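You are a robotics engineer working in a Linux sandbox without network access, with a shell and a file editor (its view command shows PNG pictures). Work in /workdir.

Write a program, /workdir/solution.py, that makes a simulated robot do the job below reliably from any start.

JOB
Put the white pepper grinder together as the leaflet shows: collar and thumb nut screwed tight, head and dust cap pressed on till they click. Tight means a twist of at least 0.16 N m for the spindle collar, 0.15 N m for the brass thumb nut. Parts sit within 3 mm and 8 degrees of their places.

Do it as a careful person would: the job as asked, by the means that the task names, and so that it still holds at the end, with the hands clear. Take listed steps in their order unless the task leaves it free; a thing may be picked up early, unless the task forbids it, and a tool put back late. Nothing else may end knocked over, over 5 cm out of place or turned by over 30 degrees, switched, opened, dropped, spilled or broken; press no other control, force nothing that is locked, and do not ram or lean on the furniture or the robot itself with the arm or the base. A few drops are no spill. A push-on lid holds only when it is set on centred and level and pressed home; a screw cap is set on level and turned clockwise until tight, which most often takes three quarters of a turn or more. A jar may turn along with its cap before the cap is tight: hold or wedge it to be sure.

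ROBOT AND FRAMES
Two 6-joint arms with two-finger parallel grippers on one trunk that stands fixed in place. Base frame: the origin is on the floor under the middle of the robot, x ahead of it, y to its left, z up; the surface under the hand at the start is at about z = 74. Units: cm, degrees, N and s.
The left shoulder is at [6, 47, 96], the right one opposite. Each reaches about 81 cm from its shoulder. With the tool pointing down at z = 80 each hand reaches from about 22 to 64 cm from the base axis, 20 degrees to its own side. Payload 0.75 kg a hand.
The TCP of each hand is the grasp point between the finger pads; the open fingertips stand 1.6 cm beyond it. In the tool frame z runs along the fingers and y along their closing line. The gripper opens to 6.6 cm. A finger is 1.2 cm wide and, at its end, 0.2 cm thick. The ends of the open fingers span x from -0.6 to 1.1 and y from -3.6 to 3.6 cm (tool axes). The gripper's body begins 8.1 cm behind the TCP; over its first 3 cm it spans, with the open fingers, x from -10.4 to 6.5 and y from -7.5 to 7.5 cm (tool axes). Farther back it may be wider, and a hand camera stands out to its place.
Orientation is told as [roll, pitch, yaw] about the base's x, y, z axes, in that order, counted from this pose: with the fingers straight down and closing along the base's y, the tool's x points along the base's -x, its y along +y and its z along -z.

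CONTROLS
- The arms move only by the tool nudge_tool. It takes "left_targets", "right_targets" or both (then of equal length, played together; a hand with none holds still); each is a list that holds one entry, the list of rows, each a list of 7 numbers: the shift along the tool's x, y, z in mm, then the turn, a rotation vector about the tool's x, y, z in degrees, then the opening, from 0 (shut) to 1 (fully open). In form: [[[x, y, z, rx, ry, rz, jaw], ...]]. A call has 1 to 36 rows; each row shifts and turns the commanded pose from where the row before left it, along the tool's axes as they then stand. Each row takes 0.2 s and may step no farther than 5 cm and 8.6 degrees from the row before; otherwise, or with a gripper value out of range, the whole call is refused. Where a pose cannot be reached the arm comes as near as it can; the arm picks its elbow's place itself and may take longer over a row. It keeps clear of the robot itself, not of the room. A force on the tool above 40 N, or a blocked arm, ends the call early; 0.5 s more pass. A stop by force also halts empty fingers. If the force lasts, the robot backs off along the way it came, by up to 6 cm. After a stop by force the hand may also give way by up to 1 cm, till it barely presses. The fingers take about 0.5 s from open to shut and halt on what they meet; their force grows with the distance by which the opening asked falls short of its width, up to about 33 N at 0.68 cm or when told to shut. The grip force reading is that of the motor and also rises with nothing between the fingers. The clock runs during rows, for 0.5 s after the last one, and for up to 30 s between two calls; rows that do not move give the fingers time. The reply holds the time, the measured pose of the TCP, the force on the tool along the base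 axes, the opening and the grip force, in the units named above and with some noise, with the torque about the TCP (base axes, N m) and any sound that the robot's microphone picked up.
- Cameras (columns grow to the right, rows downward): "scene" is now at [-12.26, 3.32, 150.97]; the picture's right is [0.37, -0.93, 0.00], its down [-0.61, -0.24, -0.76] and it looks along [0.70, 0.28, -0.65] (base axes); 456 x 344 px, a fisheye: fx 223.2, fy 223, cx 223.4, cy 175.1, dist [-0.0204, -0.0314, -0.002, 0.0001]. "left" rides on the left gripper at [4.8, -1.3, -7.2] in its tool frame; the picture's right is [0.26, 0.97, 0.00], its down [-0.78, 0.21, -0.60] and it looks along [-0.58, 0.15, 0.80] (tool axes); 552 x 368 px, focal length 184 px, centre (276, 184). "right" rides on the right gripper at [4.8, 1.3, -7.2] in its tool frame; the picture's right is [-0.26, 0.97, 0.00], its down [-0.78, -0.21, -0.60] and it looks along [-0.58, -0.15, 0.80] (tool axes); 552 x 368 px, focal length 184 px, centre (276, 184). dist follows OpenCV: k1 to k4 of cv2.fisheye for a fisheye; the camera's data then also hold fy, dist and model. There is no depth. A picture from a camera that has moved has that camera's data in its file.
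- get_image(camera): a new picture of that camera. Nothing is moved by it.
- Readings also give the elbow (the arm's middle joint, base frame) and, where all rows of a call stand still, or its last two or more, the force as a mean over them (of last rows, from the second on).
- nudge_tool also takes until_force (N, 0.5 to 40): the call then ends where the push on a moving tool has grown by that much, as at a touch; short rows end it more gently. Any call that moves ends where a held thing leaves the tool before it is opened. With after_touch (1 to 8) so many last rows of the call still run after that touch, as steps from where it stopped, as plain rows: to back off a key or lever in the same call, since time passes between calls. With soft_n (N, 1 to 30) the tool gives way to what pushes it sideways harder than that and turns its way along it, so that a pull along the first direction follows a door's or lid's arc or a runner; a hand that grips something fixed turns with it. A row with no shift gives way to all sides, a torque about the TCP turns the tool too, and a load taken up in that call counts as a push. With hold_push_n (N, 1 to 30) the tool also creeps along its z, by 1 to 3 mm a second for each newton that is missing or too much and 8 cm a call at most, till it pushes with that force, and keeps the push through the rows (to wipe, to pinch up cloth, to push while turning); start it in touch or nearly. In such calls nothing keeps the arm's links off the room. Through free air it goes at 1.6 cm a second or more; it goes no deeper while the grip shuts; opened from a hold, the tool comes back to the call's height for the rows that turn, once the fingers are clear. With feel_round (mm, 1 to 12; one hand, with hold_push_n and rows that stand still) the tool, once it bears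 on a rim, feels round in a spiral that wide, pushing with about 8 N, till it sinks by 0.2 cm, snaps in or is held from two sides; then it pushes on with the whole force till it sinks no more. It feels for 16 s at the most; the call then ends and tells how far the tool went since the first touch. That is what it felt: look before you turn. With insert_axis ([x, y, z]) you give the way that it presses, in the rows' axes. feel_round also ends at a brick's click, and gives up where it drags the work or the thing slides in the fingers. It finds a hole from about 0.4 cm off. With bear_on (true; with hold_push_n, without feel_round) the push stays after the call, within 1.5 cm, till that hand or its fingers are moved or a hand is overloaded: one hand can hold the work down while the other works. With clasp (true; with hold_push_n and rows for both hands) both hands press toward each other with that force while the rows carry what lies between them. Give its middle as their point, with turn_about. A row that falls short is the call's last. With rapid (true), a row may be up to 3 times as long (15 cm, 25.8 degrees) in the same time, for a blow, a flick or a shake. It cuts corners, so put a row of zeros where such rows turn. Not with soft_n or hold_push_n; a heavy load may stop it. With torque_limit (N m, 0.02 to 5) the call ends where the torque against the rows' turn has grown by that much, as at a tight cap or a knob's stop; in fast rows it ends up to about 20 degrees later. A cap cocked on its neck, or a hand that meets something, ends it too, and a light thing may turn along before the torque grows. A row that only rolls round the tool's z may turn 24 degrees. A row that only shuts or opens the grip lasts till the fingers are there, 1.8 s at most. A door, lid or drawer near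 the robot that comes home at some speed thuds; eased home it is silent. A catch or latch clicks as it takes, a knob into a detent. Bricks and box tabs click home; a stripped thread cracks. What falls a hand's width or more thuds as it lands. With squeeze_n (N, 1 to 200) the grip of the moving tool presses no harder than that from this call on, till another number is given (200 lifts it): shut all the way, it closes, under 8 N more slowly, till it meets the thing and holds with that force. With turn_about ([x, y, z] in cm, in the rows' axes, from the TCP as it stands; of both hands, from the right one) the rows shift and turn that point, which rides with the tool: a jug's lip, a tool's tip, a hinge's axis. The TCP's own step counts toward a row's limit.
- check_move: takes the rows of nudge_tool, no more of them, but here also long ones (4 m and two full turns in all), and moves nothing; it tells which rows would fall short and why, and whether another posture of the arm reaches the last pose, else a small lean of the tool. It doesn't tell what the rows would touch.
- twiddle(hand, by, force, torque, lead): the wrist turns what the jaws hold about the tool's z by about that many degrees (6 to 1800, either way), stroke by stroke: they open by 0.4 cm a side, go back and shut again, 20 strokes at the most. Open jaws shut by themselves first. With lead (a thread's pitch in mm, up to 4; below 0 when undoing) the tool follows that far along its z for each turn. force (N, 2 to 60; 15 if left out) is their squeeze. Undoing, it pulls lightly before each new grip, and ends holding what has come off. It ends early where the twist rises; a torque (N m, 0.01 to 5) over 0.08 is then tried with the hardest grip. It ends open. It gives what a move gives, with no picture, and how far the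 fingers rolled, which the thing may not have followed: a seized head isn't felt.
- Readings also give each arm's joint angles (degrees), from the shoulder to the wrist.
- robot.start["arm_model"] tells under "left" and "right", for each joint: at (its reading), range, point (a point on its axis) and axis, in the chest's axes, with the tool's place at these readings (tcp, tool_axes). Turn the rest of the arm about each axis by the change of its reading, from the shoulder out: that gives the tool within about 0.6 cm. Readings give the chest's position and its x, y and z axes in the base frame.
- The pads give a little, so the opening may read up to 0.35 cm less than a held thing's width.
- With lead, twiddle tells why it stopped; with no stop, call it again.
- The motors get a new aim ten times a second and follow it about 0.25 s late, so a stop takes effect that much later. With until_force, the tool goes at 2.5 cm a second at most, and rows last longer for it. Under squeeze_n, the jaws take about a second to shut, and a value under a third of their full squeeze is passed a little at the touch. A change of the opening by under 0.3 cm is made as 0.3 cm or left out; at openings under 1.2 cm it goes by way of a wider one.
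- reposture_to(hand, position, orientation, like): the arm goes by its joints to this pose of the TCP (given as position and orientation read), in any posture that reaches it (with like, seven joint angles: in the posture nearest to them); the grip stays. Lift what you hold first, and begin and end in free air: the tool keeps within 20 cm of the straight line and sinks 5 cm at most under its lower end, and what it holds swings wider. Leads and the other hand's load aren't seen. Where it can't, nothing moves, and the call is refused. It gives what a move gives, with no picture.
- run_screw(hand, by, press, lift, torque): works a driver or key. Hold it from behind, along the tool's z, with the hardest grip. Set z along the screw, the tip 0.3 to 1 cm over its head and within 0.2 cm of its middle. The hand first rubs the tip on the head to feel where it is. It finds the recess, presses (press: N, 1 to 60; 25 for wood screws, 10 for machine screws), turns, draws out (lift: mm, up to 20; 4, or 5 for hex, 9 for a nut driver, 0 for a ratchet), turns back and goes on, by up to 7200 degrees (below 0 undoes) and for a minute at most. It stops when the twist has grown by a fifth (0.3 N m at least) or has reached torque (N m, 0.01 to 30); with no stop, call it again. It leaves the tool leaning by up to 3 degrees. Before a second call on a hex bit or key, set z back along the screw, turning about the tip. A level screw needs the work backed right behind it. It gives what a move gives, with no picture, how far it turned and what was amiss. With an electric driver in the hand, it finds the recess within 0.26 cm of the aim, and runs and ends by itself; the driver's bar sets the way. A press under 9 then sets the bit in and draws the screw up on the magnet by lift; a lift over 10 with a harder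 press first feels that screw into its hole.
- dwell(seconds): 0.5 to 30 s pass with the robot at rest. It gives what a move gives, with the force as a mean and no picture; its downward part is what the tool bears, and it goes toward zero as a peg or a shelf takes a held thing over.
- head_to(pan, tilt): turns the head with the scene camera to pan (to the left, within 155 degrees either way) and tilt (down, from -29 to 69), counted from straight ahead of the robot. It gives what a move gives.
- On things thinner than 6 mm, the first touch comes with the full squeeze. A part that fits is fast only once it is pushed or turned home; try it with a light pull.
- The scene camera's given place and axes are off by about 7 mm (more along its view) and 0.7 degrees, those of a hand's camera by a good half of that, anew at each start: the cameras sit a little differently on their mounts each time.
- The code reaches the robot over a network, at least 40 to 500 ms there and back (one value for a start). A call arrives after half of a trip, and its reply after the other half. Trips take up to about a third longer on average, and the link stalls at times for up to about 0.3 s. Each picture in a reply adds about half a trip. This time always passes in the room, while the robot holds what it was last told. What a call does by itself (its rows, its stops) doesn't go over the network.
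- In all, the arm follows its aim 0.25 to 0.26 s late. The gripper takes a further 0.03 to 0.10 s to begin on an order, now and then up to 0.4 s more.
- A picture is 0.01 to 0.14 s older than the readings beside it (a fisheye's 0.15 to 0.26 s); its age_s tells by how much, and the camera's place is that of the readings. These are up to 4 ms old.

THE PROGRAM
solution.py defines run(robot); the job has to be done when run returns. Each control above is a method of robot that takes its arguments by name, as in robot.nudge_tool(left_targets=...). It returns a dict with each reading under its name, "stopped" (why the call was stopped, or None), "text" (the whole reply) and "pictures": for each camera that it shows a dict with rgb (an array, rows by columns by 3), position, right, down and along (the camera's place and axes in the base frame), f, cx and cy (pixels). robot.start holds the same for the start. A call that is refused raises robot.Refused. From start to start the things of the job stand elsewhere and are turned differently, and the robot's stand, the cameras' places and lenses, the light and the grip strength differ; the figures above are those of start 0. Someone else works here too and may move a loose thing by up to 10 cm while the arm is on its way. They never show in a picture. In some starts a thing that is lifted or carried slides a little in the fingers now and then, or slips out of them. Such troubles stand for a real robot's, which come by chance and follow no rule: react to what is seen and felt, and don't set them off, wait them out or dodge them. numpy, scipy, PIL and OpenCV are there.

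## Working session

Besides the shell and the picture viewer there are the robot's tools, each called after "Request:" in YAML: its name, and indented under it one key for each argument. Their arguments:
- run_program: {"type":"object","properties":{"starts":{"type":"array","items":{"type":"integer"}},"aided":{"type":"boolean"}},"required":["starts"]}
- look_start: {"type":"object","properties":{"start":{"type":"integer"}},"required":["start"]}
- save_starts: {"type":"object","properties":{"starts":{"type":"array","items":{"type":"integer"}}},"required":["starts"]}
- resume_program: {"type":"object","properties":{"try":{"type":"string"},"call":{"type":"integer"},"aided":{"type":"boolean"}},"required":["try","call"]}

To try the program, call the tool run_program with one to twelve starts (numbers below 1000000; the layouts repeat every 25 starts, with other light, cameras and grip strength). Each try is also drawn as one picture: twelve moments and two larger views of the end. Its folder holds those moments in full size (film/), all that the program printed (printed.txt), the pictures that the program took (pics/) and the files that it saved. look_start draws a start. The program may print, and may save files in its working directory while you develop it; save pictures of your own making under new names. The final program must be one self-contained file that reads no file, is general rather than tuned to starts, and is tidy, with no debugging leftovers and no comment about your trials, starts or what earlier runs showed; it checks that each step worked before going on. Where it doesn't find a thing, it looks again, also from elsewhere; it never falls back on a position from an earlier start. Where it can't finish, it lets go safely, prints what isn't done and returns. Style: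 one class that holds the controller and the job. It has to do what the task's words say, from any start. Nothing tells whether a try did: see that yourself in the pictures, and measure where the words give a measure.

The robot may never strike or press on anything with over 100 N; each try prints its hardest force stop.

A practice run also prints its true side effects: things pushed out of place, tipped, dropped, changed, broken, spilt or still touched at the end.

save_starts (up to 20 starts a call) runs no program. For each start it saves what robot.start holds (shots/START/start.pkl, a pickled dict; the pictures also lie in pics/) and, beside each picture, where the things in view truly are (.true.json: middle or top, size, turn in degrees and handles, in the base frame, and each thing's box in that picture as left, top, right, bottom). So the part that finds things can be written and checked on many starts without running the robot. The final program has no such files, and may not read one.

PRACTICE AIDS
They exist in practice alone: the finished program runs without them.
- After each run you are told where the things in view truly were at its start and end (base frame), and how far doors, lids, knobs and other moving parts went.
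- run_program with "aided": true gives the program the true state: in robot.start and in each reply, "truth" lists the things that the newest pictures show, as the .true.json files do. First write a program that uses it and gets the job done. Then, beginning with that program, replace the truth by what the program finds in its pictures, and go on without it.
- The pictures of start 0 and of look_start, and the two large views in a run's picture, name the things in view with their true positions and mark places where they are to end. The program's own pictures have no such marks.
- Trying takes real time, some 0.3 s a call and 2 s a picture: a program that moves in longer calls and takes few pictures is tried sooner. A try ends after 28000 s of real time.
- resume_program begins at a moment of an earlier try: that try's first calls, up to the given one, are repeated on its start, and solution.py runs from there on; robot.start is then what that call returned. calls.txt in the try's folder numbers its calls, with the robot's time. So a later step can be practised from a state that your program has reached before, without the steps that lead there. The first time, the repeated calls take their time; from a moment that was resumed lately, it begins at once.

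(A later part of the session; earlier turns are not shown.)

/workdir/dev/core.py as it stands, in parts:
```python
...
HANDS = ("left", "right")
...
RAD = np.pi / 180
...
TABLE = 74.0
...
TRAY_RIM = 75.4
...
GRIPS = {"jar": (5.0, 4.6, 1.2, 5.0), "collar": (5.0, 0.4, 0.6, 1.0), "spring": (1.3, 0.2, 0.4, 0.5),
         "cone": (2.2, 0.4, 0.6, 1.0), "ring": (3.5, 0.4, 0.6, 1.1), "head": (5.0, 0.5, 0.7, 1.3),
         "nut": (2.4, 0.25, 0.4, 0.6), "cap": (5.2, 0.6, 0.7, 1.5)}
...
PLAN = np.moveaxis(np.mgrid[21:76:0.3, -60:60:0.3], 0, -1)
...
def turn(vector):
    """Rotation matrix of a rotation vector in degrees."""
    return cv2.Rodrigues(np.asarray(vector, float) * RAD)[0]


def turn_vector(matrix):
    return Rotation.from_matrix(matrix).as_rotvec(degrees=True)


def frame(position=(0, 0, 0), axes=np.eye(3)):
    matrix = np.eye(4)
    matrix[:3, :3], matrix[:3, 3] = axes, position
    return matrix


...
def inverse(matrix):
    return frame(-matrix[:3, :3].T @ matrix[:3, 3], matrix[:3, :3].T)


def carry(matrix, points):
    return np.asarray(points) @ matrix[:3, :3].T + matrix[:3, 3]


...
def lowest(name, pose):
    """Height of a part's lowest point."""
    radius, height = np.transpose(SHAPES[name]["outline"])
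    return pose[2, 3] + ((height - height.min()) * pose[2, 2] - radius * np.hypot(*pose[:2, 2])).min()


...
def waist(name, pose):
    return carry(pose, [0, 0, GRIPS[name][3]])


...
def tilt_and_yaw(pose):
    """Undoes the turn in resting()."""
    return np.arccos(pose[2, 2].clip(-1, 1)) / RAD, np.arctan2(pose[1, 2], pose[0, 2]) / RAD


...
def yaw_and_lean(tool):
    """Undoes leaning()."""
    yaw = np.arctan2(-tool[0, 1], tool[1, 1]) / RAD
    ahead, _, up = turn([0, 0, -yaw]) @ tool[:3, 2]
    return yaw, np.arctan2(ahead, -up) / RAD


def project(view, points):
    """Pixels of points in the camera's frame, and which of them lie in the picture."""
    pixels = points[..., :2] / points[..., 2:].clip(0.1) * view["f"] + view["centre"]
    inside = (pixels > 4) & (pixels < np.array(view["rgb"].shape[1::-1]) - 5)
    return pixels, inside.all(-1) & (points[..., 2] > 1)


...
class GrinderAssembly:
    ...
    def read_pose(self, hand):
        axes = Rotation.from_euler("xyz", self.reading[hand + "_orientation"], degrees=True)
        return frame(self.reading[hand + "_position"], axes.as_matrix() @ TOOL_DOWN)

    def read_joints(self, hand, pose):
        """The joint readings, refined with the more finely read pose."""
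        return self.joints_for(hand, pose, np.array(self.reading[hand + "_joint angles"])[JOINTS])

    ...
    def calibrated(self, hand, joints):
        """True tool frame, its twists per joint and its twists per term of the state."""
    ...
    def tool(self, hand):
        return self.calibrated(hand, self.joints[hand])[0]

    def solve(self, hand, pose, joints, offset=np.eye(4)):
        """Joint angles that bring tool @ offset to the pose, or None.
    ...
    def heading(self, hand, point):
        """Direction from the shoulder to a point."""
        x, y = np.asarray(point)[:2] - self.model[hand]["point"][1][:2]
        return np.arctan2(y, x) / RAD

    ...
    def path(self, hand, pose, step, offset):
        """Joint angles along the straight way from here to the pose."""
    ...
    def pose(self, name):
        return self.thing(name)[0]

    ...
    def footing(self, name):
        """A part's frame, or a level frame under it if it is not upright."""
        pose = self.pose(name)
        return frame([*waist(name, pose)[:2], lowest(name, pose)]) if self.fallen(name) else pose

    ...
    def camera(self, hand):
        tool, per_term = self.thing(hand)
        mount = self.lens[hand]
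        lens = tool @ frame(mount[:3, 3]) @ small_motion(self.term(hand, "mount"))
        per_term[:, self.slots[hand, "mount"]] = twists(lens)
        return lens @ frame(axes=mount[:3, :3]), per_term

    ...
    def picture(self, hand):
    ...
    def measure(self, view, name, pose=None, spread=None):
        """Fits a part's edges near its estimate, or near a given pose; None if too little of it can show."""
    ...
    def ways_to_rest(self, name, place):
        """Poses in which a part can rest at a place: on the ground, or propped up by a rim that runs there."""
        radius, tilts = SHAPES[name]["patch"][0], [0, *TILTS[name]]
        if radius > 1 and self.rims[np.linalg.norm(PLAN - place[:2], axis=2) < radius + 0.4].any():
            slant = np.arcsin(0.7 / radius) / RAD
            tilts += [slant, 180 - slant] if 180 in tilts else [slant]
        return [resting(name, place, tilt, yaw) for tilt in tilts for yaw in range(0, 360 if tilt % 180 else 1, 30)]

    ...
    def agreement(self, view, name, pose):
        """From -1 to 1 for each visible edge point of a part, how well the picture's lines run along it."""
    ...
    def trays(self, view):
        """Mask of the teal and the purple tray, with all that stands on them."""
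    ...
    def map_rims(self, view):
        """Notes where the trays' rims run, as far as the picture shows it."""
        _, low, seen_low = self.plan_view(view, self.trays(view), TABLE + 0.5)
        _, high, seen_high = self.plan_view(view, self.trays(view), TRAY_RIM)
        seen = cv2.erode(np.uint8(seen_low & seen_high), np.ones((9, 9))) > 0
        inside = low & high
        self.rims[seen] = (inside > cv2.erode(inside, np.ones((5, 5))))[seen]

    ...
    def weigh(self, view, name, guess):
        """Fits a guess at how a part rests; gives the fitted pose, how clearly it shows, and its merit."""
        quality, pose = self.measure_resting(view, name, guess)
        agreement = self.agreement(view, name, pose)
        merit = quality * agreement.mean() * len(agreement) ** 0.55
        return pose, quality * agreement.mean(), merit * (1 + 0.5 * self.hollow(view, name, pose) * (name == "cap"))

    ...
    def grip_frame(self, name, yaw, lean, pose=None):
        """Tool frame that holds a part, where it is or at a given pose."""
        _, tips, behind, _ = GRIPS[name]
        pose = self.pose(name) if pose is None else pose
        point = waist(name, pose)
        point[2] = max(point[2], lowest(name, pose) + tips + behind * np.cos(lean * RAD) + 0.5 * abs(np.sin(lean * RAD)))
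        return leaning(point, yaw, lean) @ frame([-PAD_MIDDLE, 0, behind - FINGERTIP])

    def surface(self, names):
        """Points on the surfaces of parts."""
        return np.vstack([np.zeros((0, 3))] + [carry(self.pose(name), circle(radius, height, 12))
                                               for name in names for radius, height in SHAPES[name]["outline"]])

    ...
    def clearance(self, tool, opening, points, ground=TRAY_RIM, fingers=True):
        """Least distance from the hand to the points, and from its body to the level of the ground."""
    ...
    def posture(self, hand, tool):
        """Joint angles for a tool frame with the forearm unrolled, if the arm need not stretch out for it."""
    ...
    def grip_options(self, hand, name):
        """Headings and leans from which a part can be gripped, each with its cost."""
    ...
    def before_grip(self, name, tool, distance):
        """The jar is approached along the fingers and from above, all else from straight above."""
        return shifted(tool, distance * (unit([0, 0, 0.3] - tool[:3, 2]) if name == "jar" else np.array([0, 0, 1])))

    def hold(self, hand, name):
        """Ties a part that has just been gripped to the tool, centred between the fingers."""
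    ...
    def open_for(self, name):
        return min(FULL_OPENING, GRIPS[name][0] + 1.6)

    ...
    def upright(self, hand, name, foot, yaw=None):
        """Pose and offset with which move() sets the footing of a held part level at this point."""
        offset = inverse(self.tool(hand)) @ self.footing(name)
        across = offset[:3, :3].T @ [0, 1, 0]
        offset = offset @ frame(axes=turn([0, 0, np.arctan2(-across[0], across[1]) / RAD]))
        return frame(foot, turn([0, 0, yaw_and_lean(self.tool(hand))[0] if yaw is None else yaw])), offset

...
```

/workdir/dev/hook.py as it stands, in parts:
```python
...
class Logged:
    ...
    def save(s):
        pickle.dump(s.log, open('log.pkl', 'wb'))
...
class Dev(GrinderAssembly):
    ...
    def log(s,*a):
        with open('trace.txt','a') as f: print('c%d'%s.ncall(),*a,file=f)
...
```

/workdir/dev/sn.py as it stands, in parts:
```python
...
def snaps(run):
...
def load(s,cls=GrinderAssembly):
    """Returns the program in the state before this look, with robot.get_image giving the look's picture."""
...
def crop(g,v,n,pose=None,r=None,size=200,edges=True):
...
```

```bash
cd /workdir && for r in 228 229 230; do echo "== $r"; grep -n "grip\|inspect\|take\|TROUBLE\|EVENT\|DEMO" runs/036_start$r/trace.txt | cut -c1-170 | sed -n '3,22p'; done
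```

```text
== 228
21:c22 grip ('left', 'jar') [-40.72  45.03]
25:c29 take left jar True 4.87 32.7 [49.85  9.23 74.01] (array([50.2,  9.2, 74. ]), 0)
29:c46 === DEMO nut
30:c46 grip ('right', 'nut') [58.39 19.99]
31:c46 grip ('right', 'nut') [58.39 19.99]
33:c48 grip ('right', 'nut') [58.42 20.  ]
37:c58 take right nut True 2.2 33.3 [ 54.   -21.27  74.4 ] (array([ 54.4, -21. ,  74.4]), 0)
41:c66 grip ('right', 'nut') [351.39  30.  ]
42:c72 inspect right nut True views 3 tilt 90 yaw 176 [ 42.51 -15.97  75.24] clar [0.22 0.24 0.21] merits [3.8 3.8 2.9 1.8 2.  1.8 4.5 6.8 3.2 2.4 1.8 1.5 2.4 3.4 2.4 2.6
43:c72 grip ('right', 'nut') [356.32  30.  ]
44:c72 grip ('right', 'nut') [356.32  30.  ]
46:c74 grip ('right', 'nut') [356.35  30.  ]
50:c81 take right nut True 2.18 33.3 [ 43.09 -15.81  75.22] (array([ 42.7, -15.7,  73.6]), 90)
51:c82 TROUBLE in fetch ('nut',)
52:c86 TROUBLE in fetch ('nut',)
53:c90 TROUBLE in fetch ('nut',)
54:c94 TROUBLE in fetch ('nut',)
55:c98 TROUBLE in fetch ('nut',)
56:c105 TROUBLE in let_go ('right',)
57:c105 === DEMO nut
== 229
18:c15 grip ('right', 'jar') [41.01 45.  ]
22:c24 take right jar True 4.82 32.8 [54.46 -4.78 74.02] (array([54.6, -4.7, 74. ]), 0)
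26:c43 === DEMO nut
27:c43 grip ('right', 'nut') [15.81 20.  ]
28:c43 grip ('right', 'nut') [15.81 20.  ]
30:c45 grip ('right', 'nut') [15.84 20.  ]
34:c52 take right nut True 2.34 32.9 [ 55.55 -32.98  74.4 ] (array([ 55.5, -33.1,  74.4]), 0)
38:c60 grip ('right', 'nut') [ 96.3 -20. ]
39:c66 inspect right nut True views 3 tilt 92 yaw 104 [ 56.56 -35.88  75.6 ] clar [0.38 0.23 0.19] merits [4.  2.2 2.3 1.9 8.1 8.  1.6 1.9 2.  2.  5.  4.4 2.1 3.7] TRUE (
40:c66 grip ('right', 'nut') [284.41  30.  ]
41:c66 grip ('right', 'nut') [284.41  30.  ]
43:c68 grip ('right', 'nut') [284.87  30.  ]
47:c75 take right nut True 2.2 32.9 [ 56.87 -36.4   75.62] (array([ 56.6, -35.8,  73.9]), 90)
48:c77 TROUBLE in fetch ('nut',)
49:c81 TROUBLE in fetch ('nut',)
50:c85 TROUBLE in fetch ('nut',)
51:c89 TROUBLE in fetch ('nut',)
52:c93 TROUBLE in fetch ('nut',)
53:c100 TROUBLE in let_go ('right',)
54:c100 === DEMO nut
== 230
29:c31 grip ('left', 'jar') [-45.1   45.04]
33:c38 take left jar True 4.9 32.8 [49.    3.43 74.  ] (array([48.9,  2.8, 74. ]), 0)
37:c58 === DEMO nut
38:c58 grip ('right', 'nut') [18.05 20.  ]
39:c58 grip ('right', 'nut') [18.05 20.  ]
41:c60 grip ('right', 'nut') [18.06 20.  ]
45:c67 take right nut True 2.33 32.8 [ 58.33 -29.85  74.41] (array([ 57.9, -30.3,  74.4]), 0)
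49:c75 grip ('right', 'nut') [-31.39 -20.  ]
50:c81 inspect right nut True views 3 tilt 90 yaw -29 [ 41.95 -25.71  75.23] clar [0.37 0.25 0.33] merits [5.2 9.8 2.3 2.5 2.5 2.7 4.9 3.4 2.3 2.6 1.7 4.3 9.7 5.1] TRUE (
51:c81 grip ('right', 'nut') [-28.65 -20.  ]
52:c81 grip ('right', 'nut') [-28.65 -20.  ]
54:c83 grip ('right', 'nut') [-28.27 -20.  ]
58:c91 take right nut True 2.17 32.9 [ 41.47 -25.38  75.26] (array([ 41.8, -26.1,  73.5]), 90)
60:c104 grip ('right', 'nut') [46.24 20.  ]
61:c111 inspect right nut True views 3 tilt 0 yaw -25 [ 33.28 -18.58  74.6 ] clar [0.47 0.63 0.41] merits [15.3  3.2  3.1  3.3  4.2  3.6  3.4  3.2  3.2  3.2  2.8  3.5  3.
62:c111 grip ('right', 'nut') [46.18 20.  ]
63:c111 grip ('right', 'nut') [46.18 20.  ]
65:c113 grip ('right', 'nut') [46.12 20.  ]
69:c122 take right nut True 2.19 33.2 [ 33.38 -18.57  74.01] (array([ 33. , -18.9,  74. ]), 0)
71:c129 === DEMO nut
```

```bash
cd /workdir && grep -n "grip\|inspect\|take\|TROUBLE\|EVENT\|DEMO" runs/036_start225/trace.txt | cut -c1-150 | sed -n '3,40p'; grep "inspect" runs/036_start228/trace.txt | sed 's/merits.*TRUE//' | cut -c1-200 | head -20
```

```text
17:c16 grip ('right', 'jar') [45.1  45.02]
21:c23 take right jar True 4.86 26.9 [47.22 -5.47 74.  ] (array([47.6, -5.7, 74. ]), 0)
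25:c41 === DEMO nut
26:c41 grip ('right', 'nut') [16.88 20.  ]
27:c41 grip ('right', 'nut') [16.88 20.  ]
29:c43 grip ('right', 'nut') [16.94 20.  ]
33:c50 take right nut True 2.34 27.1 [ 60.2  -30.51  74.4 ] (array([ 60.4, -30.8,  74.4]), 0)
37:c59 grip ('right', 'nut') [-68.86 -38.  ]
38:c65 inspect right nut True views 3 tilt 180 yaw 174 [ 57.23 -41.4   74.89] clar [0.49 0.41 0.38] merits [ 7.1  2.5  2.7  2.7  3.1  2.9  1.7  2.2  2
39:c65 grip ('right', 'nut') [-68.77 -38.  ]
40:c65 grip ('right', 'nut') [-68.77 -38.  ]
42:c67 grip ('right', 'nut') [-68.79 -38.  ]
46:c74 take right nut True 2.26 26.8 [ 57.42 -41.36  75.5 ] (array([ 57.4, -41.8,  74. ]), 179)
48:c88 grip ('right', 'nut') [46.36 20.  ]
49:c95 inspect right nut True views 3 tilt 94 yaw 43 [ 33.04 -18.61  75.19] clar [0.25 0.25 0.35] merits [5.  2.  9.3 8.7 1.9 2.6 2.9 2.8 5.  4.2 1.6 
50:c95 grip ('right', 'nut') [ 43.38 -38.  ]
51:c95 grip ('right', 'nut') [ 43.38 -38.  ]
53:c97 grip ('right', 'nut') [ 43.66 -38.  ]
57:c104 take right nut True 2.21 27.4 [ 32.59 -19.    75.24] (array([ 33.2, -18.8,  73.5]), 90)
59:c117 grip ('right', 'nut') [45.83 20.  ]
60:c124 inspect right nut True views 3 tilt 0 yaw 7 [ 33.54 -18.81  74.6 ] clar [0.52 0.52 0.39] merits [14.6  3.5  3.3  2.7  2.9  3.2  2.8  3.2  3.2 
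61:c124 grip ('right', 'nut') [45.65 19.99]
62:c124 grip ('right', 'nut') [45.65 19.99]
64:c126 grip ('right', 'nut') [45.62 19.98]
68:c134 take right nut True 2.21 27.1 [ 33.51 -18.92  74.01] (array([ 33.5, -19.3,  74. ]), 0)
70:c141 === DEMO nut
71:c141 grip ('right', 'nut') [-28.12  20.  ]
72:c141 grip ('right', 'nut') [-28.12  20.  ]
74:c143 grip ('right', 'nut') [16.99 20.  ]
76:c145 grip ('right', 'nut') [16.98 20.  ]
80:c152 take right nut True 2.18 27.0 [ 60.04 -30.43  74.4 ] (array([ 60.1, -30.7,  74.4]), 0)
84:c161 grip ('right', 'nut') [  1.57 -20.  ]
85:c167 inspect right nut True views 3 tilt 180 yaw 95 [ 55.26 -35.52  75.29] clar [0.42 0.52 0.38] merits [ 6.6  2.6  2.8  2.3  2.5  2.   2.5  2.8  2
86:c167 grip ('right', 'nut') [13.1 46. ]
87:c167 grip ('right', 'nut') [13.1 46. ]
89:c170 grip ('right', 'nut') [13.1 46. ]
93:c179 take right nut False 3.98 0.1 [ 55.23 -35.49  75.9 ] (array([ 55.3, -35.6,  74.4]), 180)
96:c184 grip ('right', 'nut') [12.8 46. ]
c72 inspect right nut True views 3 tilt 90 yaw 176 [ 42.51 -15.97  75.24] clar [0.22 0.24 0.21]  (array([ 42.6, -15.7,  73.5]), 90, 87.0, 76.7)
c137 inspect left collar False views 3 tilt 24 yaw -144 [44.86 26.38 75.94] clar [0.12 0.06 0.13]  (array([44.3, 25.8, 73.6]), 25, 94.0, 82.6)
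c172 inspect left collar False views 3 tilt 115 yaw -160 [43.44 26.73 76.66] clar [0.11 0.07 0.17]  (array([44.3, 25.8, 73.6]), 25, 94.0, 82.6)
c218 inspect left collar False views 3 tilt 24 yaw -144 [44.95 26.42 75.94] clar [0.15 0.09 0.09]  (array([44.3, 25.8, 73.6]), 25, 94.0, 82.6)
c252 inspect left collar False views 3 tilt 115 yaw -157 [43.47 26.78 76.66] clar [0.1  0.1  0.15]  (array([44.3, 25.8, 73.6]), 25, 94.0, 82.6)
c299 inspect left collar False views 3 tilt 24 yaw -144 [44.91 26.45 75.92] clar [0.17 0.13 0.08]  (array([44.3, 25.8, 73.6]), 25, 94.0, 82.6)
c333 inspect left collar False views 3 tilt 115 yaw -159 [43.39 26.83 76.66] clar [0.09 0.09 0.19]  (array([44.3, 25.8, 73.6]), 25, 94.0, 82.6)
c381 inspect left collar False views 3 tilt 24 yaw -143 [44.92 26.5  75.94] clar [0.19 0.11 0.08]  (array([44.3, 25.8, 73.6]), 25, 94.0, 82.6)
c415 inspect left collar False views 3 tilt 115 yaw -134 [43.3  26.74 76.66] clar [0.1  0.07 0.18]  (array([44.3, 25.8, 73.6]), 25, 94.0, 82.6)
c462 inspect left collar False views 3 tilt 24 yaw -144 [44.94 26.51 75.94] clar [0.18 0.11 0.08]  (array([44.3, 25.8, 73.6]), 25, 94.0, 82.6)
c505 DETOUR left inspect
c511 inspect left collar False views 3 tilt 24 yaw -143 [44.92 26.52 75.94] clar [0.17 0.11 0.09]  (array([44.3, 25.8, 73.6]), 25, 94.0, 82.6)
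```

```bash
cd /workdir && cat > /tmp/t2.py <<'EOF'
from sn import *
def at(run,c):
    last=None
    for s in snaps(run):
        if s['call']<=c: last=s
    g=load(last); L=pickle.load(open('/workdir/runs/'+run+'/log.pkl','rb'))
    o=[e[2] for e in L[:c+1] if 'left_position' in e[2]][-1]; g.reading=o
    for h in HANDS: g.joints[h]=g.read_joints(h,g.read_pose(h))
    return g,L
if __name__=='__main__':
  for run,c in (('036_start228',82),('036_start229',77),('036_start230',165)):
    g,L=at(run,c); h='right'; print(run,g.joints[h],g.tool(h)[:3,3],yaw_and_lean(g.tool(h)))
    g.hold(h,'nut'); goal=np.array([33,-19,77.]); pose,offset=g.upright(h,'nut',goal,g.heading(h,goal))
    joints=g.joints[h]; here=g.tool(h)@offset; shift,vector=pose[:3,3]-here[:3,3],turn_vector(pose[:3,:3]@here[:3,:3].T); print(vector)
    for share in np.arange(1,13)/12:
        b=frame(here[:3,3]+share*shift,turn(share*vector)@here[:3,:3]); j=g.solve(h,b,joints,offset); print('  %.2f'%share,j)
        if j is None: break
        joints=j
  print(g.model[h]['range'].T)
EOF
PYTHONPATH=$PYTHONPATH:/workdir/dev python /tmp/t2.py
```

```text
036_start228 [ 51.36  31.4  106.14 -49.04  32.01  93.24] [ 42.18 -15.88  79.25] (np.float64(-3.821999355573501), np.float64(30.03788799384984))
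[-0.   -0.   49.86]
  0.08 [ 51.37  29.43 109.4  -50.73  29.1   91.61]
  0.17 [ 51.31  27.51 112.5  -52.39  26.25  89.88]
  0.25 [ 51.19  25.66 115.42 -53.95  23.48  88.  ]
  0.33 [ 51.01  23.85 118.18 -55.34  20.77  85.85]
  0.42 [ 50.72  22.09 120.78 -56.39  18.06  83.18]
  0.50 None
036_start229 [ 23.56  47.28  69.6  -32.06  72.54 109.13] [ 56.61 -35.5   81.05] (np.float64(-74.80599691648563), np.float64(29.82706699272458))
[  0.     0.   120.84]
  0.08 [ 26.07  41.6   80.31 -34.6   64.8  106.07]
  0.17 [ 28.52  36.65  89.45 -37.29  57.77 102.91]
  0.25 [ 30.86  32.24  97.43 -40.08  51.26  99.66]
  0.33 [ 33.1   28.26 104.46 -42.92  45.17  96.26]
  0.42 [ 35.19  24.65 110.64 -45.69  39.41  92.6 ]
  0.50 [ 37.13  21.38 116.04 -48.24  33.94  88.51]
  0.58 [ 38.89  18.44 120.7  -50.25  28.73  83.69]
  0.67 [ 40.46  15.83 124.64 -51.12  23.71  77.46]
  0.75 [ 41.57  13.48 127.94 -48.9   18.43  67.01]
  0.83 None
036_start230 [ 25.81  45.94  76.84 -32.3   69.9  124.03] [ 54.   -34.67  78.98] (np.float64(-79.82697496753542), np.float64(29.98906518482902))
[  0.    -0.   125.88]
  0.08 [ 28.56  41.09  86.1  -35.37  62.81 120.74]
  0.17 [ 31.21  36.75  94.29 -38.64  56.18 117.56]
  0.25 [ 33.73  32.81 101.6  -42.13  49.91 114.47]
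  0.33 [ 36.09  29.2  108.16 -45.84  43.94 111.42]
  0.42 [ 38.25  25.91 114.   -49.73  38.21 108.36]
  0.50 [ 40.18  22.91 119.16 -53.73  32.71 105.19]
  0.58 [ 41.86  20.21 123.63 -57.7   27.4  101.75]
  0.67 [ 43.3   17.84 127.35 -61.22  22.33  97.76]
  0.75 [ 44.47  15.77 130.32 -63.33  17.4   92.09]
  0.83 None
[[-175. -104.    2. -175. -105. -175.]
 [ 175.   70.  178.  175.  126.  175.]]
```

```bash
cd /workdir && cp /tmp/t2.py dev/at.py && cat > /tmp/t3.py <<'EOF'
from at import *
def solve(self, hand, pose, joints, offset=np.eye(4)):
        low, high = self.model[hand]["range"].T + [[4], [-4]]
        weights = np.array([1, 1, 1, 20, 20, 2]); H=[]
        for it in range(40):
            tool, jacobian, _ = self.calibrated(hand, joints)
            place = tool @ offset
            jacobian[:3] += np.cross(jacobian[3:].T, place[:3, 3]).T
            miss = np.r_[pose[:3, 3] - place[:3, 3], RAD * turn_vector(pose[:3, :3] @ place[:3, :3].T)]
            calm = RAD * np.exp(-(joints[4] / 18) ** 2)
            rows = np.vstack([jacobian * weights[:, None], calm * np.eye(6)[3]])
            miss = np.r_[miss * weights, -calm * joints[3]]
            step = np.linalg.solve(rows.T @ rows + 2e-5 * np.eye(6), rows.T @ miss)
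            largest = np.abs(step).max()
            joints = np.clip(joints + step * 15 / max(15, largest), low, high)
            if largest < 0.01:
                break
        return joints,miss,it
for run,c in (('036_start228',82),('036_start230',165)):
    g,L=at(run,c); h='right'
    g.hold(h,'nut'); goal=np.array([33,-19,77.]); pose,offset=g.upright(h,'nut',goal,g.heading(h,goal))
    joints=g.joints[h]; here=g.tool(h)@offset; shift,vector=pose[:3,3]-here[:3,3],turn_vector(pose[:3,:3]@here[:3,:3].T)
    for share in np.arange(1,17)/16:
        b=frame(here[:3,3]+share*shift,turn(share*vector)@here[:3,:3]); joints,m,it=solve(g,h,b,joints,offset)
        if share>.35: print('  %.2f'%share,joints,m.round(3),it)
EOF
PYTHONPATH=$PYTHONPATH:/workdir/dev python /tmp/t3.py
```

```text
  0.38 [ 50.88  22.97 119.5  -55.92  19.43  84.61] [-0.   -0.   -0.01  0.01 -0.02  0.01  0.3 ] 3
  0.44 [ 50.62  21.65 121.41 -56.55  17.36  82.36] [-0.01 -0.01 -0.01  0.01 -0.03  0.    0.39] 4
  0.50 [ 50.19  20.31 123.28 -56.6   15.03  78.97] [-0.01 -0.01 -0.02  0.02 -0.06 -0.02  0.49] 6
  0.56 [ 44.34  18.15 126.71 -11.94   3.54  12.23] [-0.03  0.02 -0.01 -0.06 -0.1  -0.63  0.2 ] 18
  0.62 [ 44.58  17.15 127.97  -9.48   3.18   9.21] [-0.02  0.02 -0.01 -0.06 -0.09 -0.55  0.16] 5
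  0.69 [ 44.86  16.16 129.21  -7.45   2.88   6.73] [-0.02  0.01 -0.01 -0.05 -0.07 -0.47  0.13] 4
  0.75 [ 45.18  15.16 130.43  -5.71   2.62   4.62] [-0.01  0.01 -0.   -0.04 -0.06 -0.39  0.1 ] 4
  0.81 [ 45.52  14.16 131.62  -4.2    2.42   2.8 ] [-0.01  0.01 -0.   -0.04 -0.04 -0.3   0.07] 4
  0.88 [ 45.88  13.14 132.79  -2.86   2.25   1.18] [-0.01  0.01 -0.   -0.03 -0.03 -0.21  0.05] 3
  0.94 [ 46.26  12.13 133.94  -1.65   2.12  -0.28] [-0.01  0.01 -0.   -0.02 -0.02 -0.13  0.03] 3
  1.00 [ 46.66  11.1  135.07  -0.53   2.02  -1.63] [-0.    0.    0.   -0.01 -0.01 -0.04  0.01] 3
  0.38 [ 37.2   27.52 111.17 -47.76  41.05 109.9 ] [-0.   -0.   -0.   -0.    0.    0.    0.01] 2
  0.44 [ 38.75  25.13 115.36 -50.72  36.82 107.58] [-0.   -0.   -0.   -0.    0.    0.    0.01] 2
  0.50 [ 40.18  22.91 119.16 -53.73  32.71 105.19] [-0.   -0.   -0.   -0.   -0.    0.    0.04] 2
  0.56 [ 41.46  20.86 122.58 -56.73  28.71 102.64] [-0.   -0.   -0.   -0.   -0.    0.    0.08] 2
  0.62 [ 42.61  18.98 125.59 -59.55  24.83  99.85] [-0.   -0.   -0.    0.   -0.    0.01  0.15] 2
  0.69 [ 43.62  17.3  128.16 -61.94  21.1   96.59] [-0.   -0.   -0.01  0.   -0.01  0.01  0.27] 3
  0.75 [ 44.47  15.77 130.32 -63.33  17.4   92.09] [-0.01 -0.01 -0.02  0.01 -0.04  0.02  0.43] 4
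  0.81 [ 39.22  13.64 133.58  -6.22   4.     9.67] [-0.02  0.02 -0.01 -0.07 -0.08 -0.57  0.1 ] 15
  0.88 [ 41.53  12.92 134.35  -4.09   3.91   7.15] [-0.01  0.01 -0.   -0.05 -0.05 -0.39  0.07] 3
  0.94 [ 43.88  12.28 134.95  -2.2    3.94   4.91] [-0.01  0.01 -0.   -0.03 -0.03 -0.21  0.04] 3
  1.00 [ 46.26  11.72 135.38  -0.33   4.08   2.66] [-0.    0.    0.   -0.   -0.   -0.03  0.01] 3
```

```bash
cd /workdir && cat > /tmp/t4.py <<'EOF'
from sn import *
ims=[]
n=0
for s in snaps('036_start228'):
    if s['by']=='inspect' and 127<s['call']<140:
        g=load(s); v=g.picture(s['hand']); g.rims[:]=True
        G=g.ways_to_rest('collar',g.footing('collar')[:3,3]); R=[g.weigh(v,'collar',q) for q in G]; b=25+np.argmax([r[2] for r in R[25:]])
        print(s['v'],len(G),b,np.round(tilt_and_yaw(R[b][0])),R[b][1],waist('collar',R[b][0]))
        ims.append(crop(g,v,'collar',R[b][0],size=330))
        f=g.measure(v,'collar',R[b][0],[.5,.5,.5,5,5,0]); print('   free',f['quality'],g.agreement(v,'collar',f['pose']).mean(),np.round(tilt_and_yaw(f['pose'])),waist('collar',f['pose']))
        ims.append(crop(g,v,'collar',f['pose'],size=330))
save(ims[::2]+ims[1::2],3)
EOF
PYTHONPATH=$PYTHONPATH:/workdir/dev python /tmp/t4.py
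```

```text
26 37 31 [  24. -144.] 0.12740735598982272 [44.87 26.42 76.97]
   free 0.6128878932171872 0.6139358378789912 [  24. -143.] [44.87 26.43 75.94]
26 37 36 [ 12. -98.] 0.09366473331633764 [44.65 26.24 76.52]
   free 0.2584273904025698 0.4654721514946436 [  23. -138.] [44.51 26.12 76.56]
26 37 30 [  24. -179.] 0.12609417957867006 [44.53 26.01 76.96]
   free 0.3308497907123845 0.41372389052243447 [  25. -178.] [44.55 26.02 76.79]
```

View /tmp/m.png

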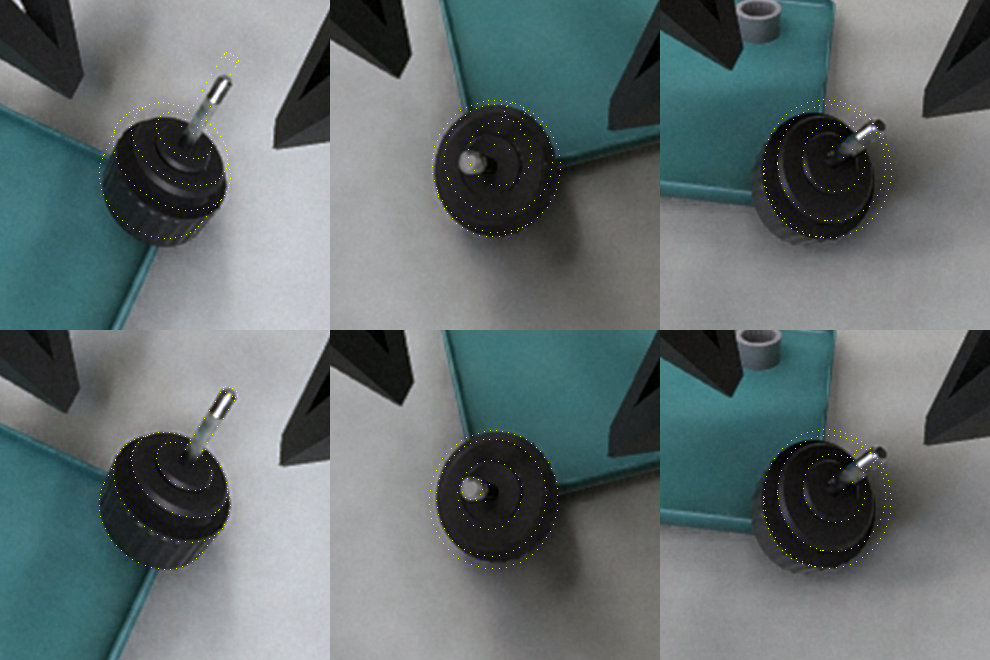

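```bash
cd /workdir && sed -n '84,112p' runs/036_start225/trace.txt | cut -c1-220; python - <<'EOF'
import pickle
L=pickle.load(open('/workdir/runs/036_start225/log.pkl','rb'))
for i in range(172,183):
    n,k,o=L[i]
    if n!='get_image': print(i,n,{a:(len(b[0]) if 'targets' in a else b) for a,b in k.items()},o['right_position'],o['right_force'],o['right_grip_width'],o['right_grip_force'],o['stopped'],[l for l in o['text'].split('\n') if not l.startswith(('stops so far','left','right_','time:','chest','head pan','right joints'))])
print([t for t in L[178][2].get('truth',[]) if 'tray' in t['name']])
EOF
```

```text
c161 grip ('right', 'nut') [  1.57 -20.  ]
c167 inspect right nut True views 3 tilt 180 yaw 95 [ 55.26 -35.52  75.29] clar [0.42 0.52 0.38] merits [ 6.6  2.6  2.8  2.3  2.5  2.   2.5  2.8  2.   2.7  2.1  2.5  2.1 12.7  4.2  3.6  4.1  5.   6.2  6.1  7.   6.4  5.9 
c167 grip ('right', 'nut') [13.1 46. ]
c167 grip ('right', 'nut') [13.1 46. ]
c170 look right v39 nut 0.64/1/0.69 head 0.76/1/0.85 cap 0.72/1/0.75
c170 grip ('right', 'nut') [13.1 46. ]
c172 look right v40 nut 0.67/1/0.56 head 0.65/1/0.74 cap 0.62/1/0.62
c174 look right v41 nut 0.58/1/0.61 head 0.67/4/0.78 cap 0.56/1/0.54
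c177 look right v42 nut 0.55/0/0.48 head 0.66/1/0.77
c179 take right nut False 3.98 0.1 [ 55.23 -35.49  75.9 ] (array([ 55.3, -35.6,  74.4]), 180)
c184 spot nut 0.36 [ 55.23 -35.8   75.89] (array([ 55.3, -35.6,  74.4]), 180)
c184 look right v43 head 0.60/19/0.73 nut 0.52/0/0.00
c184 grip ('right', 'nut') [12.8 46. ]
c190 inspect right nut True views 3 tilt 180 yaw 100 [ 55.28 -35.34  75.29] clar [0.42 0.58 0.35] merits [ 7.4  2.2  2.8  2.9  2.3  2.7  2.   2.1  1.9  2.4  2.9  2.   2.  13.1  3.1  3.1  3.7  4.7  5.8  5.6  6.7  6.4  5.5
c190 grip ('right', 'nut') [13.3 46. ]
c190 grip ('right', 'nut') [13.3 46. ]
c193 look right v45 nut 0.63/0/0.70 head 0.61/17/0.83 cap 0.55/4/0.74
c193 grip ('right', 'nut') [13.03 46.  ]
c195 look right v46 nut 0.63/2/0.55 head 0.55/10/0.70 cap 0.48/2/0.62
c197 look right v47 nut 0.59/4/0.57 head 0.65/7/0.74 cap 0.57/1/0.55
c199 look right v48 nut 0.53/2/0.50 head 0.52/1/0.66
c201 take right nut False 3.98 0.1 [ 55.28 -35.72  75.89] (array([ 55.3, -35.4,  74.4]), 180)
c206 spot nut 0.42 [ 54.87 -35.63  76.14] (array([ 55.3, -35.4,  74.4]), 180)
c206 look right v49 head 0.58/21/0.74 nut 0.55/0/0.00
c206 grip ('right', 'nut') [  3.72 -20.  ]
c212 inspect right nut True views 3 tilt 180 yaw 91 [ 55.37 -35.21  75.29] clar [0.35 0.56 0.36] merits [ 7.3  2.5  2.6  3.   2.3  2.5  2.1  2.2  2.7  2.6  2.5  1.6  2.7 12.1  2.4  3.2  3.9  4.9  5.9  6.5  6.8  6.1  6.3 
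c212 grip ('right', 'nut') [13.42 46.  ]
c212 grip ('right', 'nut') [13.42 46.  ]
c215 look right v51 nut 0.63/0/0.69 head 0.60/21/0.83 cap 0.51/5/0.72
173 nudge_tool {'right_targets': 6} [54.55, -35.76, 79.2] [-6.5, -3.0, 6.1] 3.98 0.0 None []
175 nudge_tool {'right_targets': 10} [54.67, -35.77, 76.49] [-6.7, -2.7, 5.3] 3.98 0.1 None []
176 nudge_tool {'right_targets': 3} [54.35, -35.83, 76.22] [1.8, 1.0, 2.0] 3.98 0.4 None []
178 nudge_tool {'right_targets': 3} [54.26, -35.87, 76.1] [-2.1, -0.1, 5.3] 2.47 27.3 None []
179 nudge_tool {'right_targets': 3} [54.24, -35.83, 76.11] [2.5, -0.1, 0.4] 3.98 0.1 None []
180 nudge_tool {'right_targets': 8} [54.2, -35.81, 81.01] [9.1, 3.1, -10.5] 3.98 0.0 None []
181 nudge_tool {'right_targets': 7} [54.08, -35.81, 85.79] [-0.8, -0.3, -10.2] 3.98 0.0 None []
182 reposture_to {'hand': 'right', 'position': [48.50567988251133, -37.40709625304561, 93.94985619445566], 'orientation': [-0.9045564568676995, -19.24676803527078, 13.617328432127067], 'like': [13.066700878355281, 8.301931640259617, 0.0, 107.2237951615451, -0.49578950766535895, 47.018334797316996, -0.25872958518478195]} [48.06, -37.46, 91.85] [0.7, -0.2, -7.2] 3.98 0.1 None []
[{'name': 'purple tray', 'centre': [59.3, -25.9, 74.7], 'size': [20.0, 20.0, 1.4], 'yaw': -77.0, 'tilt': 0, 'foot_top_z': [74.0, 75.4]}, {'name': 'teal tray', 'centre': [56.7, 21.4, 74.7], 'size': [20.0, 20.0, 1.4], 'yaw': -106.0, 'tilt': 0, 'foot_top_z': [74.0, 75.4]}]
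```

```bash
cd /workdir && cat > /tmp/t5.py <<'EOF'
from at import *
def table(g,hand,name):
    obstacles = g.obstacles(name); own=g.surface([name]); ground = TRAY_RIM if lowest(name, g.pose(name)) > TABLE + 0.2 else TABLE
    R=[]
    for cost, swing, yaw, lean in g.grip_options(hand, name):
        tool = g.grip_frame(name, yaw, lean); way = [g.before_grip(name, tool, d) for d in (0, 2, 4, 7, 10)]
        a = min(g.clearance(pose, g.open_for(name), obstacles, ground) for pose in way); b=g.clearance(tool, GRIPS[name][0], obstacles, ground); c=g.clearance(tool, 0, own, ground, fingers=False) + 0.5
        room=min(a,b,c); P=[g.posture(hand,p) for p in (way[0],way[-1])]
        R.append((cost - 2 * min(room, 1.2) - 6 * min(room, 0.3),cost,yaw,lean,a,b,c,P[0],P[1] is not None))
    for r in sorted(R,key=lambda r:r[0])[:14]: print(hand,np.array(r[:7]),r[7] is not None and r[7].round(),r[8])
if __name__=='__main__':
  g,L=at('036_start225',172); print(g.pose('nut')[:3,3])
  c=PLAN[g.rims]-g.pose('nut')[:2,3]; c=c[np.linalg.norm(c,axis=1)<3]@turn([0,0,13])[:2,:2]; print(c[:,1].min(),c[:,1].max(),len(c))
  table(g,'right','nut')
  print()
  for run,c,n in (('036_start229',262,'cone'),('036_start230',390,'spring')):
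    g,L=at(run,c); print(run,waist(n,g.pose(n)),tilt_and_yaw(g.pose(n)),n in g.unsure); table(g,'left',n)
EOF
PYTHONPATH=$PYTHONPATH:/workdir/dev python /tmp/t5.py; cp /tmp/t5.py dev/gt.py; grep "cone" runs/036_start229/trace.txt | sed -n '/c20[0-9] /,$p' | grep -v look | sed 's/merits.*TRUE//'| cut -c1-180 | head -14;  grep "spring" runs/036_start230/trace.txt | sed -n '/c31[0-9] /,$p' | grep -v look | sed 's/merits.*TRUE//'| cut -c1-180 | head -12
```

```text
[ 55.27 -35.53  75.89]
c203 spot cone 0.43 [54.61 11.58 75.5 ] (array([55.8, 11.1, 73.8]), 73)
c203 grip ('left', 'cone') None
c209 inspect left cone True views 3 tilt 87 yaw 88 [55.45 11.26 75.56] clar [0.22 0.45 0.19]  (array([55.8, 11.1, 73.8]), 73, 146.0, 77.0)
c209 grip ('left', 'cone') None
c209 grip ('left', 'cone') None
c209 take left cone False 6.59 0.1 [55.4  10.26 75.5 ] (array([55.8, 11.1, 73.8]), 73)
c212 spot cone 0.27 [55.49 11.16 74.4 ] (array([55.8, 11.1, 73.8]), 73)
c212 grip ('left', 'cone') [-35.9  20. ]
c212 grip ('left', 'cone') [-35.9  20. ]
c214 grip ('left', 'cone') [-81.01  12.  ]
c216 spot cone 0.19 [ 58.1  -20.65  74.4 ] (array([55.8, 11.1, 73.8]), 73)
c216 take left cone False 3.82 0.0 [55.37 11.11 74.41] (array([55.8, 11.1, 73.8]), 73)
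c219 spot cone 0.39 [55.88 10.88 76.  ] (array([55.8, 11.1, 73.8]), 73)
c219 grip ('left', 'cone') [24.1 30. ]
c317 spot spring 0.52 [57.42 41.67 74.59] (array([57.5, 40.4, 73.8]), 90)
c317 grip ('left', 'spring') [-124.89  -20.  ]
c323 inspect left spring True views 3 tilt 89 yaw 50 [57.16 41.25 74.59] clar [0.1  0.16 0.17]  (array([57.5, 40.4, 73.8]), 90, -44.0, 75.4)
c323 grip ('left', 'spring') [ 50.09 -20.  ]
c323 grip ('left', 'spring') [ 50.09 -20.  ]
c325 take left spring False 2.9 0.0 [56.82 40.86 74.58] (array([57.5, 40.4, 73.8]), 90)
c328 spot spring 0.34 [57.2  41.18 74.  ] (array([57.5, 40.4, 73.8]), 90)
c328 grip ('left', 'spring') [-6.47 20.  ]
c328 grip ('left', 'spring') [-6.47 20.  ]
c330 spot spring 0.26 [57.16 41.26 74.  ] (array([57.5, 40.4, 73.8]), 90)
c330 grip ('left', 'spring') [-6.18 20.  ]
c332 take left spring False 2.9 0.1 [57.15 41.44 74.  ] (array([57.5, 40.4, 73.8]), 90)Traceback (most recent call last):
  File "/tmp/t5.py", line 13, in <module>
    c=PLAN[g.rims]-g.pose('nut')[:2,3]; c=c[np.linalg.norm(c,axis=1)<3]@turn([0,0,13])[:2,:2]; print(c[:,1].min(),c[:,1].max(),len(c))
                                                                                                     ~~~~~~~~~~^^
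    return umr_minimum(a, axis, None, out, keepdims, initial, where)
ValueError: zero-size array to reduction operation minimum which has no identity
```

```bash
cd /workdir && python - <<'EOF'
s=open('dev/at.py').read()
s=s[:s.index("if __name__")]
s=s.replace("""    last=None
    for s in snaps(run):
        if s['call']<=c: last=s
    g=load(last);""","""    last=None; rims=np.zeros(PLAN.shape[:2],bool)
    for s in snaps(run):
        if s['call']<=c:
            last=s
            if s['seek'] or s['by']=='inspect': g=load(s); g.rims=rims; g.map_rims(g.picture(s['hand']))
    g=load(last); g.rims=rims;""")
open('dev/at.py','w').write(s)
EOF
cat >> dev/gt.py <<'EOF'
EOF
sed -i "s/('036_start229',262,'cone'),('036_start230',390,'spring')/('036_start229',209,'cone'),('036_start230',325,'spring')/" dev/gt.py
PYTHONPATH=$PYTHONPATH:/workdir/dev python dev/gt.py; cat > /tmp/t6.py <<'EOF'
from sn import *
ims=[]
for run,n,a,b in (('036_start229','cone',204,217),('036_start230','spring',318,333),('036_start225','nut',162,178)):
    k=0
    for s in snaps(run):
        if a<=s['call']<=b and k<5:
            g=load(s); v=g.picture(s['hand']); ims.append(crop(g,v,n,size=220,r=3,edges=s['by']!='inspect')); k+=1
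    ims+= [ims[0]*0]*(5-k)
save(ims,5)
EOF
PYTHONPATH=$PYTHONPATH:/workdir/dev python /tmp/t6.py
```

```text
[ 55.27 -35.53  75.89]Traceback (most recent call last):
  File "/workdir/dev/gt.py", line 13, in <module>
    c=PLAN[g.rims]-g.pose('nut')[:2,3]; c=c[np.linalg.norm(c,axis=1)<3]@turn([0,0,13])[:2,:2]; print(c[:,1].min(),c[:,1].max(),len(c))
                                                                                                     ~~~~~~~~~~^^
    return umr_minimum(a, axis, None, out, keepdims, initial, where)
ValueError: zero-size array to reduction operation minimum which has no identity
```

View /tmp/m.png

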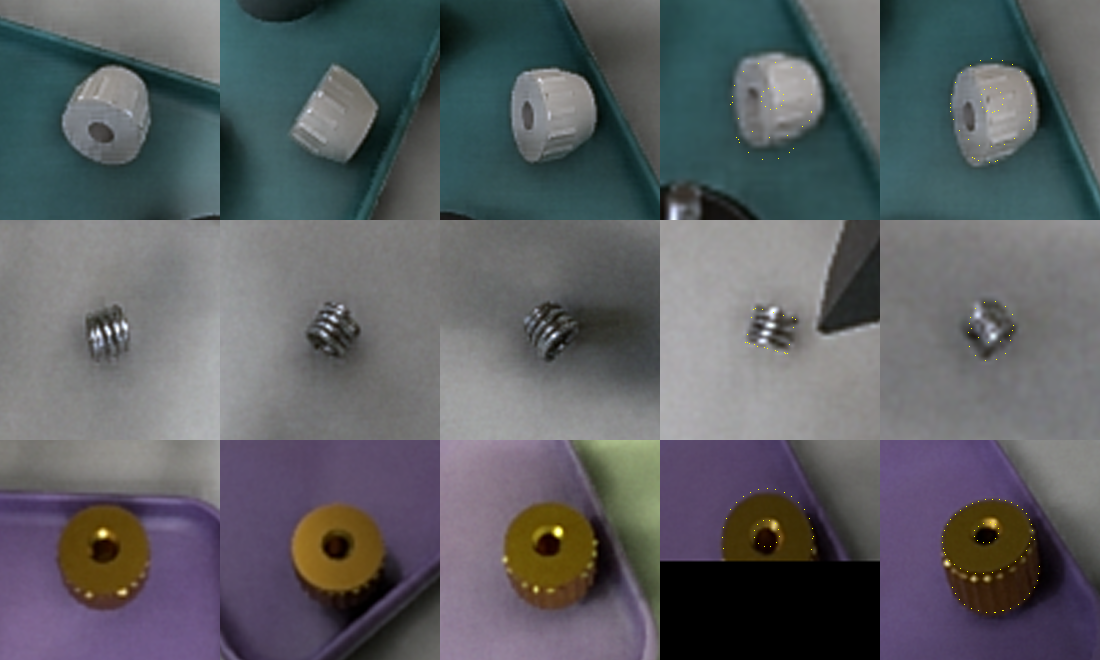

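```bash
cd /workdir && cat > /tmp/t7.py <<'EOF'
from sn import *
rims=np.zeros(PLAN.shape[:2],bool); ims=[]
for s in snaps('036_start225'):
    if s['call']<=172 and (s['seek'] or s['by']=='inspect'):
        g=load(s); g.rims=rims; v=g.picture(s['hand']); g.map_rims(v)
        if s['call']>155:
            im=np.clip(v['rgb'],0,255).astype('u1')[...,::-1].copy(); m=g.trays(v); im[m!=cv2.erode(m,np.ones((3,3)))]=(0,0,255)
            P=np.c_[PLAN[rims],np.full(rims.sum(),TRAY_RIM)]; px,ok=project(v,carry(inverse(g.camera(s['hand'])[0]),P))
            for p in px[ok]: im[int(p[1]),int(p[0])]=(0,255,255)
            ims.append(im[::-1,::-1])
save(ims,2)
EOF
PYTHONPATH=$PYTHONPATH:/workdir/dev python /tmp/t7.py
```

```text
(no output)
```

View /tmp/m.png

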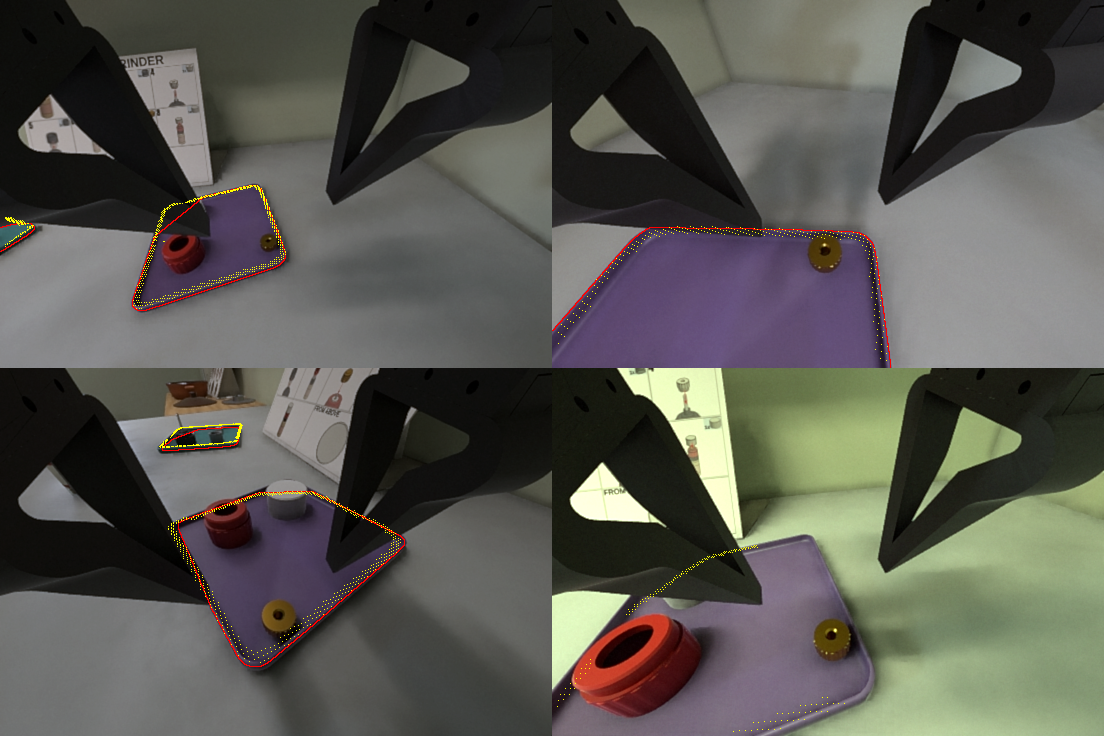

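```bash
cd /workdir && cat > /tmp/t8.py <<'EOF'
from sn import *
for run in sorted(os.path.basename(r) for r in glob.glob('/workdir/runs/03[456]_*'))[::2]:
    W={'left':[],'right':[]}
    for s in snaps(run):
        if s['v']>260: break
        w=pickle.loads(s['state'])['white']
        for h in w: W[h].append(w[h])
    out=[]
    for h in W:
        w=np.array(W[h]); r=w/w[0]; c=r.min(1)/r.max(1); out.append('%s w0 %s chroma %.2f %.2f bright %.2f..%.2f'%(h[0],w[0].round(),np.percentile(c,5),c.min(),r[:,1].min(),r[:,1].max()))
    print(run,*out)
EOF
PYTHONPATH=$PYTHONPATH:/workdir/dev python /tmp/t8.py
```

```text
034_start175 l w0 [141. 135. 120.] chroma 0.98 0.95 bright 0.80..1.17 r w0 [148. 142. 123.] chroma 0.97 0.96 bright 0.85..1.31
034_start177 l w0 [132. 120. 105.] chroma 0.98 0.95 bright 0.83..1.23 r w0 [126. 118. 106.] chroma 0.96 0.95 bright 1.00..1.40
034_start179 l w0 [154. 143. 123.] chroma 0.93 0.93 bright 0.78..1.17 r w0 [132. 130. 118.] chroma 0.96 0.93 bright 0.86..1.40
034_start181 l w0 [161. 150. 132.] chroma 0.98 0.95 bright 0.78..1.19 r w0 [130. 118. 100.] chroma 0.95 0.77 bright 0.80..1.53
034_start183 l w0 [129. 121. 106.] chroma 0.97 0.95 bright 0.78..1.16 r w0 [125. 115.  99.] chroma 0.94 0.92 bright 0.89..1.41
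034_start185 l w0 [148. 140. 128.] chroma 0.98 0.95 bright 0.74..1.13 r w0 [137. 122. 106.] chroma 0.94 0.93 bright 0.95..1.37
035_start200 l w0 [122. 126. 117.] chroma 0.98 0.94 bright 0.81..1.26 r w0 [124. 122. 113.] chroma 0.97 0.95 bright 0.95..1.42
035_start202 l w0 [121. 119. 110.] chroma 0.98 0.97 bright 0.76..1.31 r w0 [123. 115. 104.] chroma 0.98 0.83 bright 0.63..1.39
035_start204 l w0 [164. 146. 122.] chroma 0.98 0.97 bright 0.83..1.10 r w0 [162. 145. 122.] chroma 0.97 0.97 bright 0.94..1.21
035_start206 l w0 [138. 124. 107.] chroma 0.98 0.96 bright 0.83..1.31 r w0 [120. 116. 102.] chroma 0.96 0.94 bright 0.93..1.52
035_start208 l w0 [150. 140. 120.] chroma 0.98 0.96 bright 0.88..1.38 r w0 [167. 161. 141.] chroma 0.97 0.94 bright 0.79..1.32
035_start210 l w0 [131. 124. 107.] chroma 0.98 0.96 bright 0.79..1.28 r w0 [140. 135. 118.] chroma 0.96 0.95 bright 0.94..1.36
036_start225 l w0 [143. 133. 116.] chroma 1.00 1.00 bright 1.00..1.08 r w0 [132. 121. 105.] chroma 0.75 0.74 bright 0.57..1.30
036_start227 l w0 [148. 144. 131.] chroma 0.98 0.94 bright 0.83..1.10 r w0 [139. 138. 130.] chroma 0.96 0.95 bright 0.88..1.41
036_start229 l w0 [134. 126. 106.] chroma 0.98 0.98 bright 0.83..1.17 r w0 [146. 135. 116.] chroma 0.96 0.81 bright 0.64..1.18
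```

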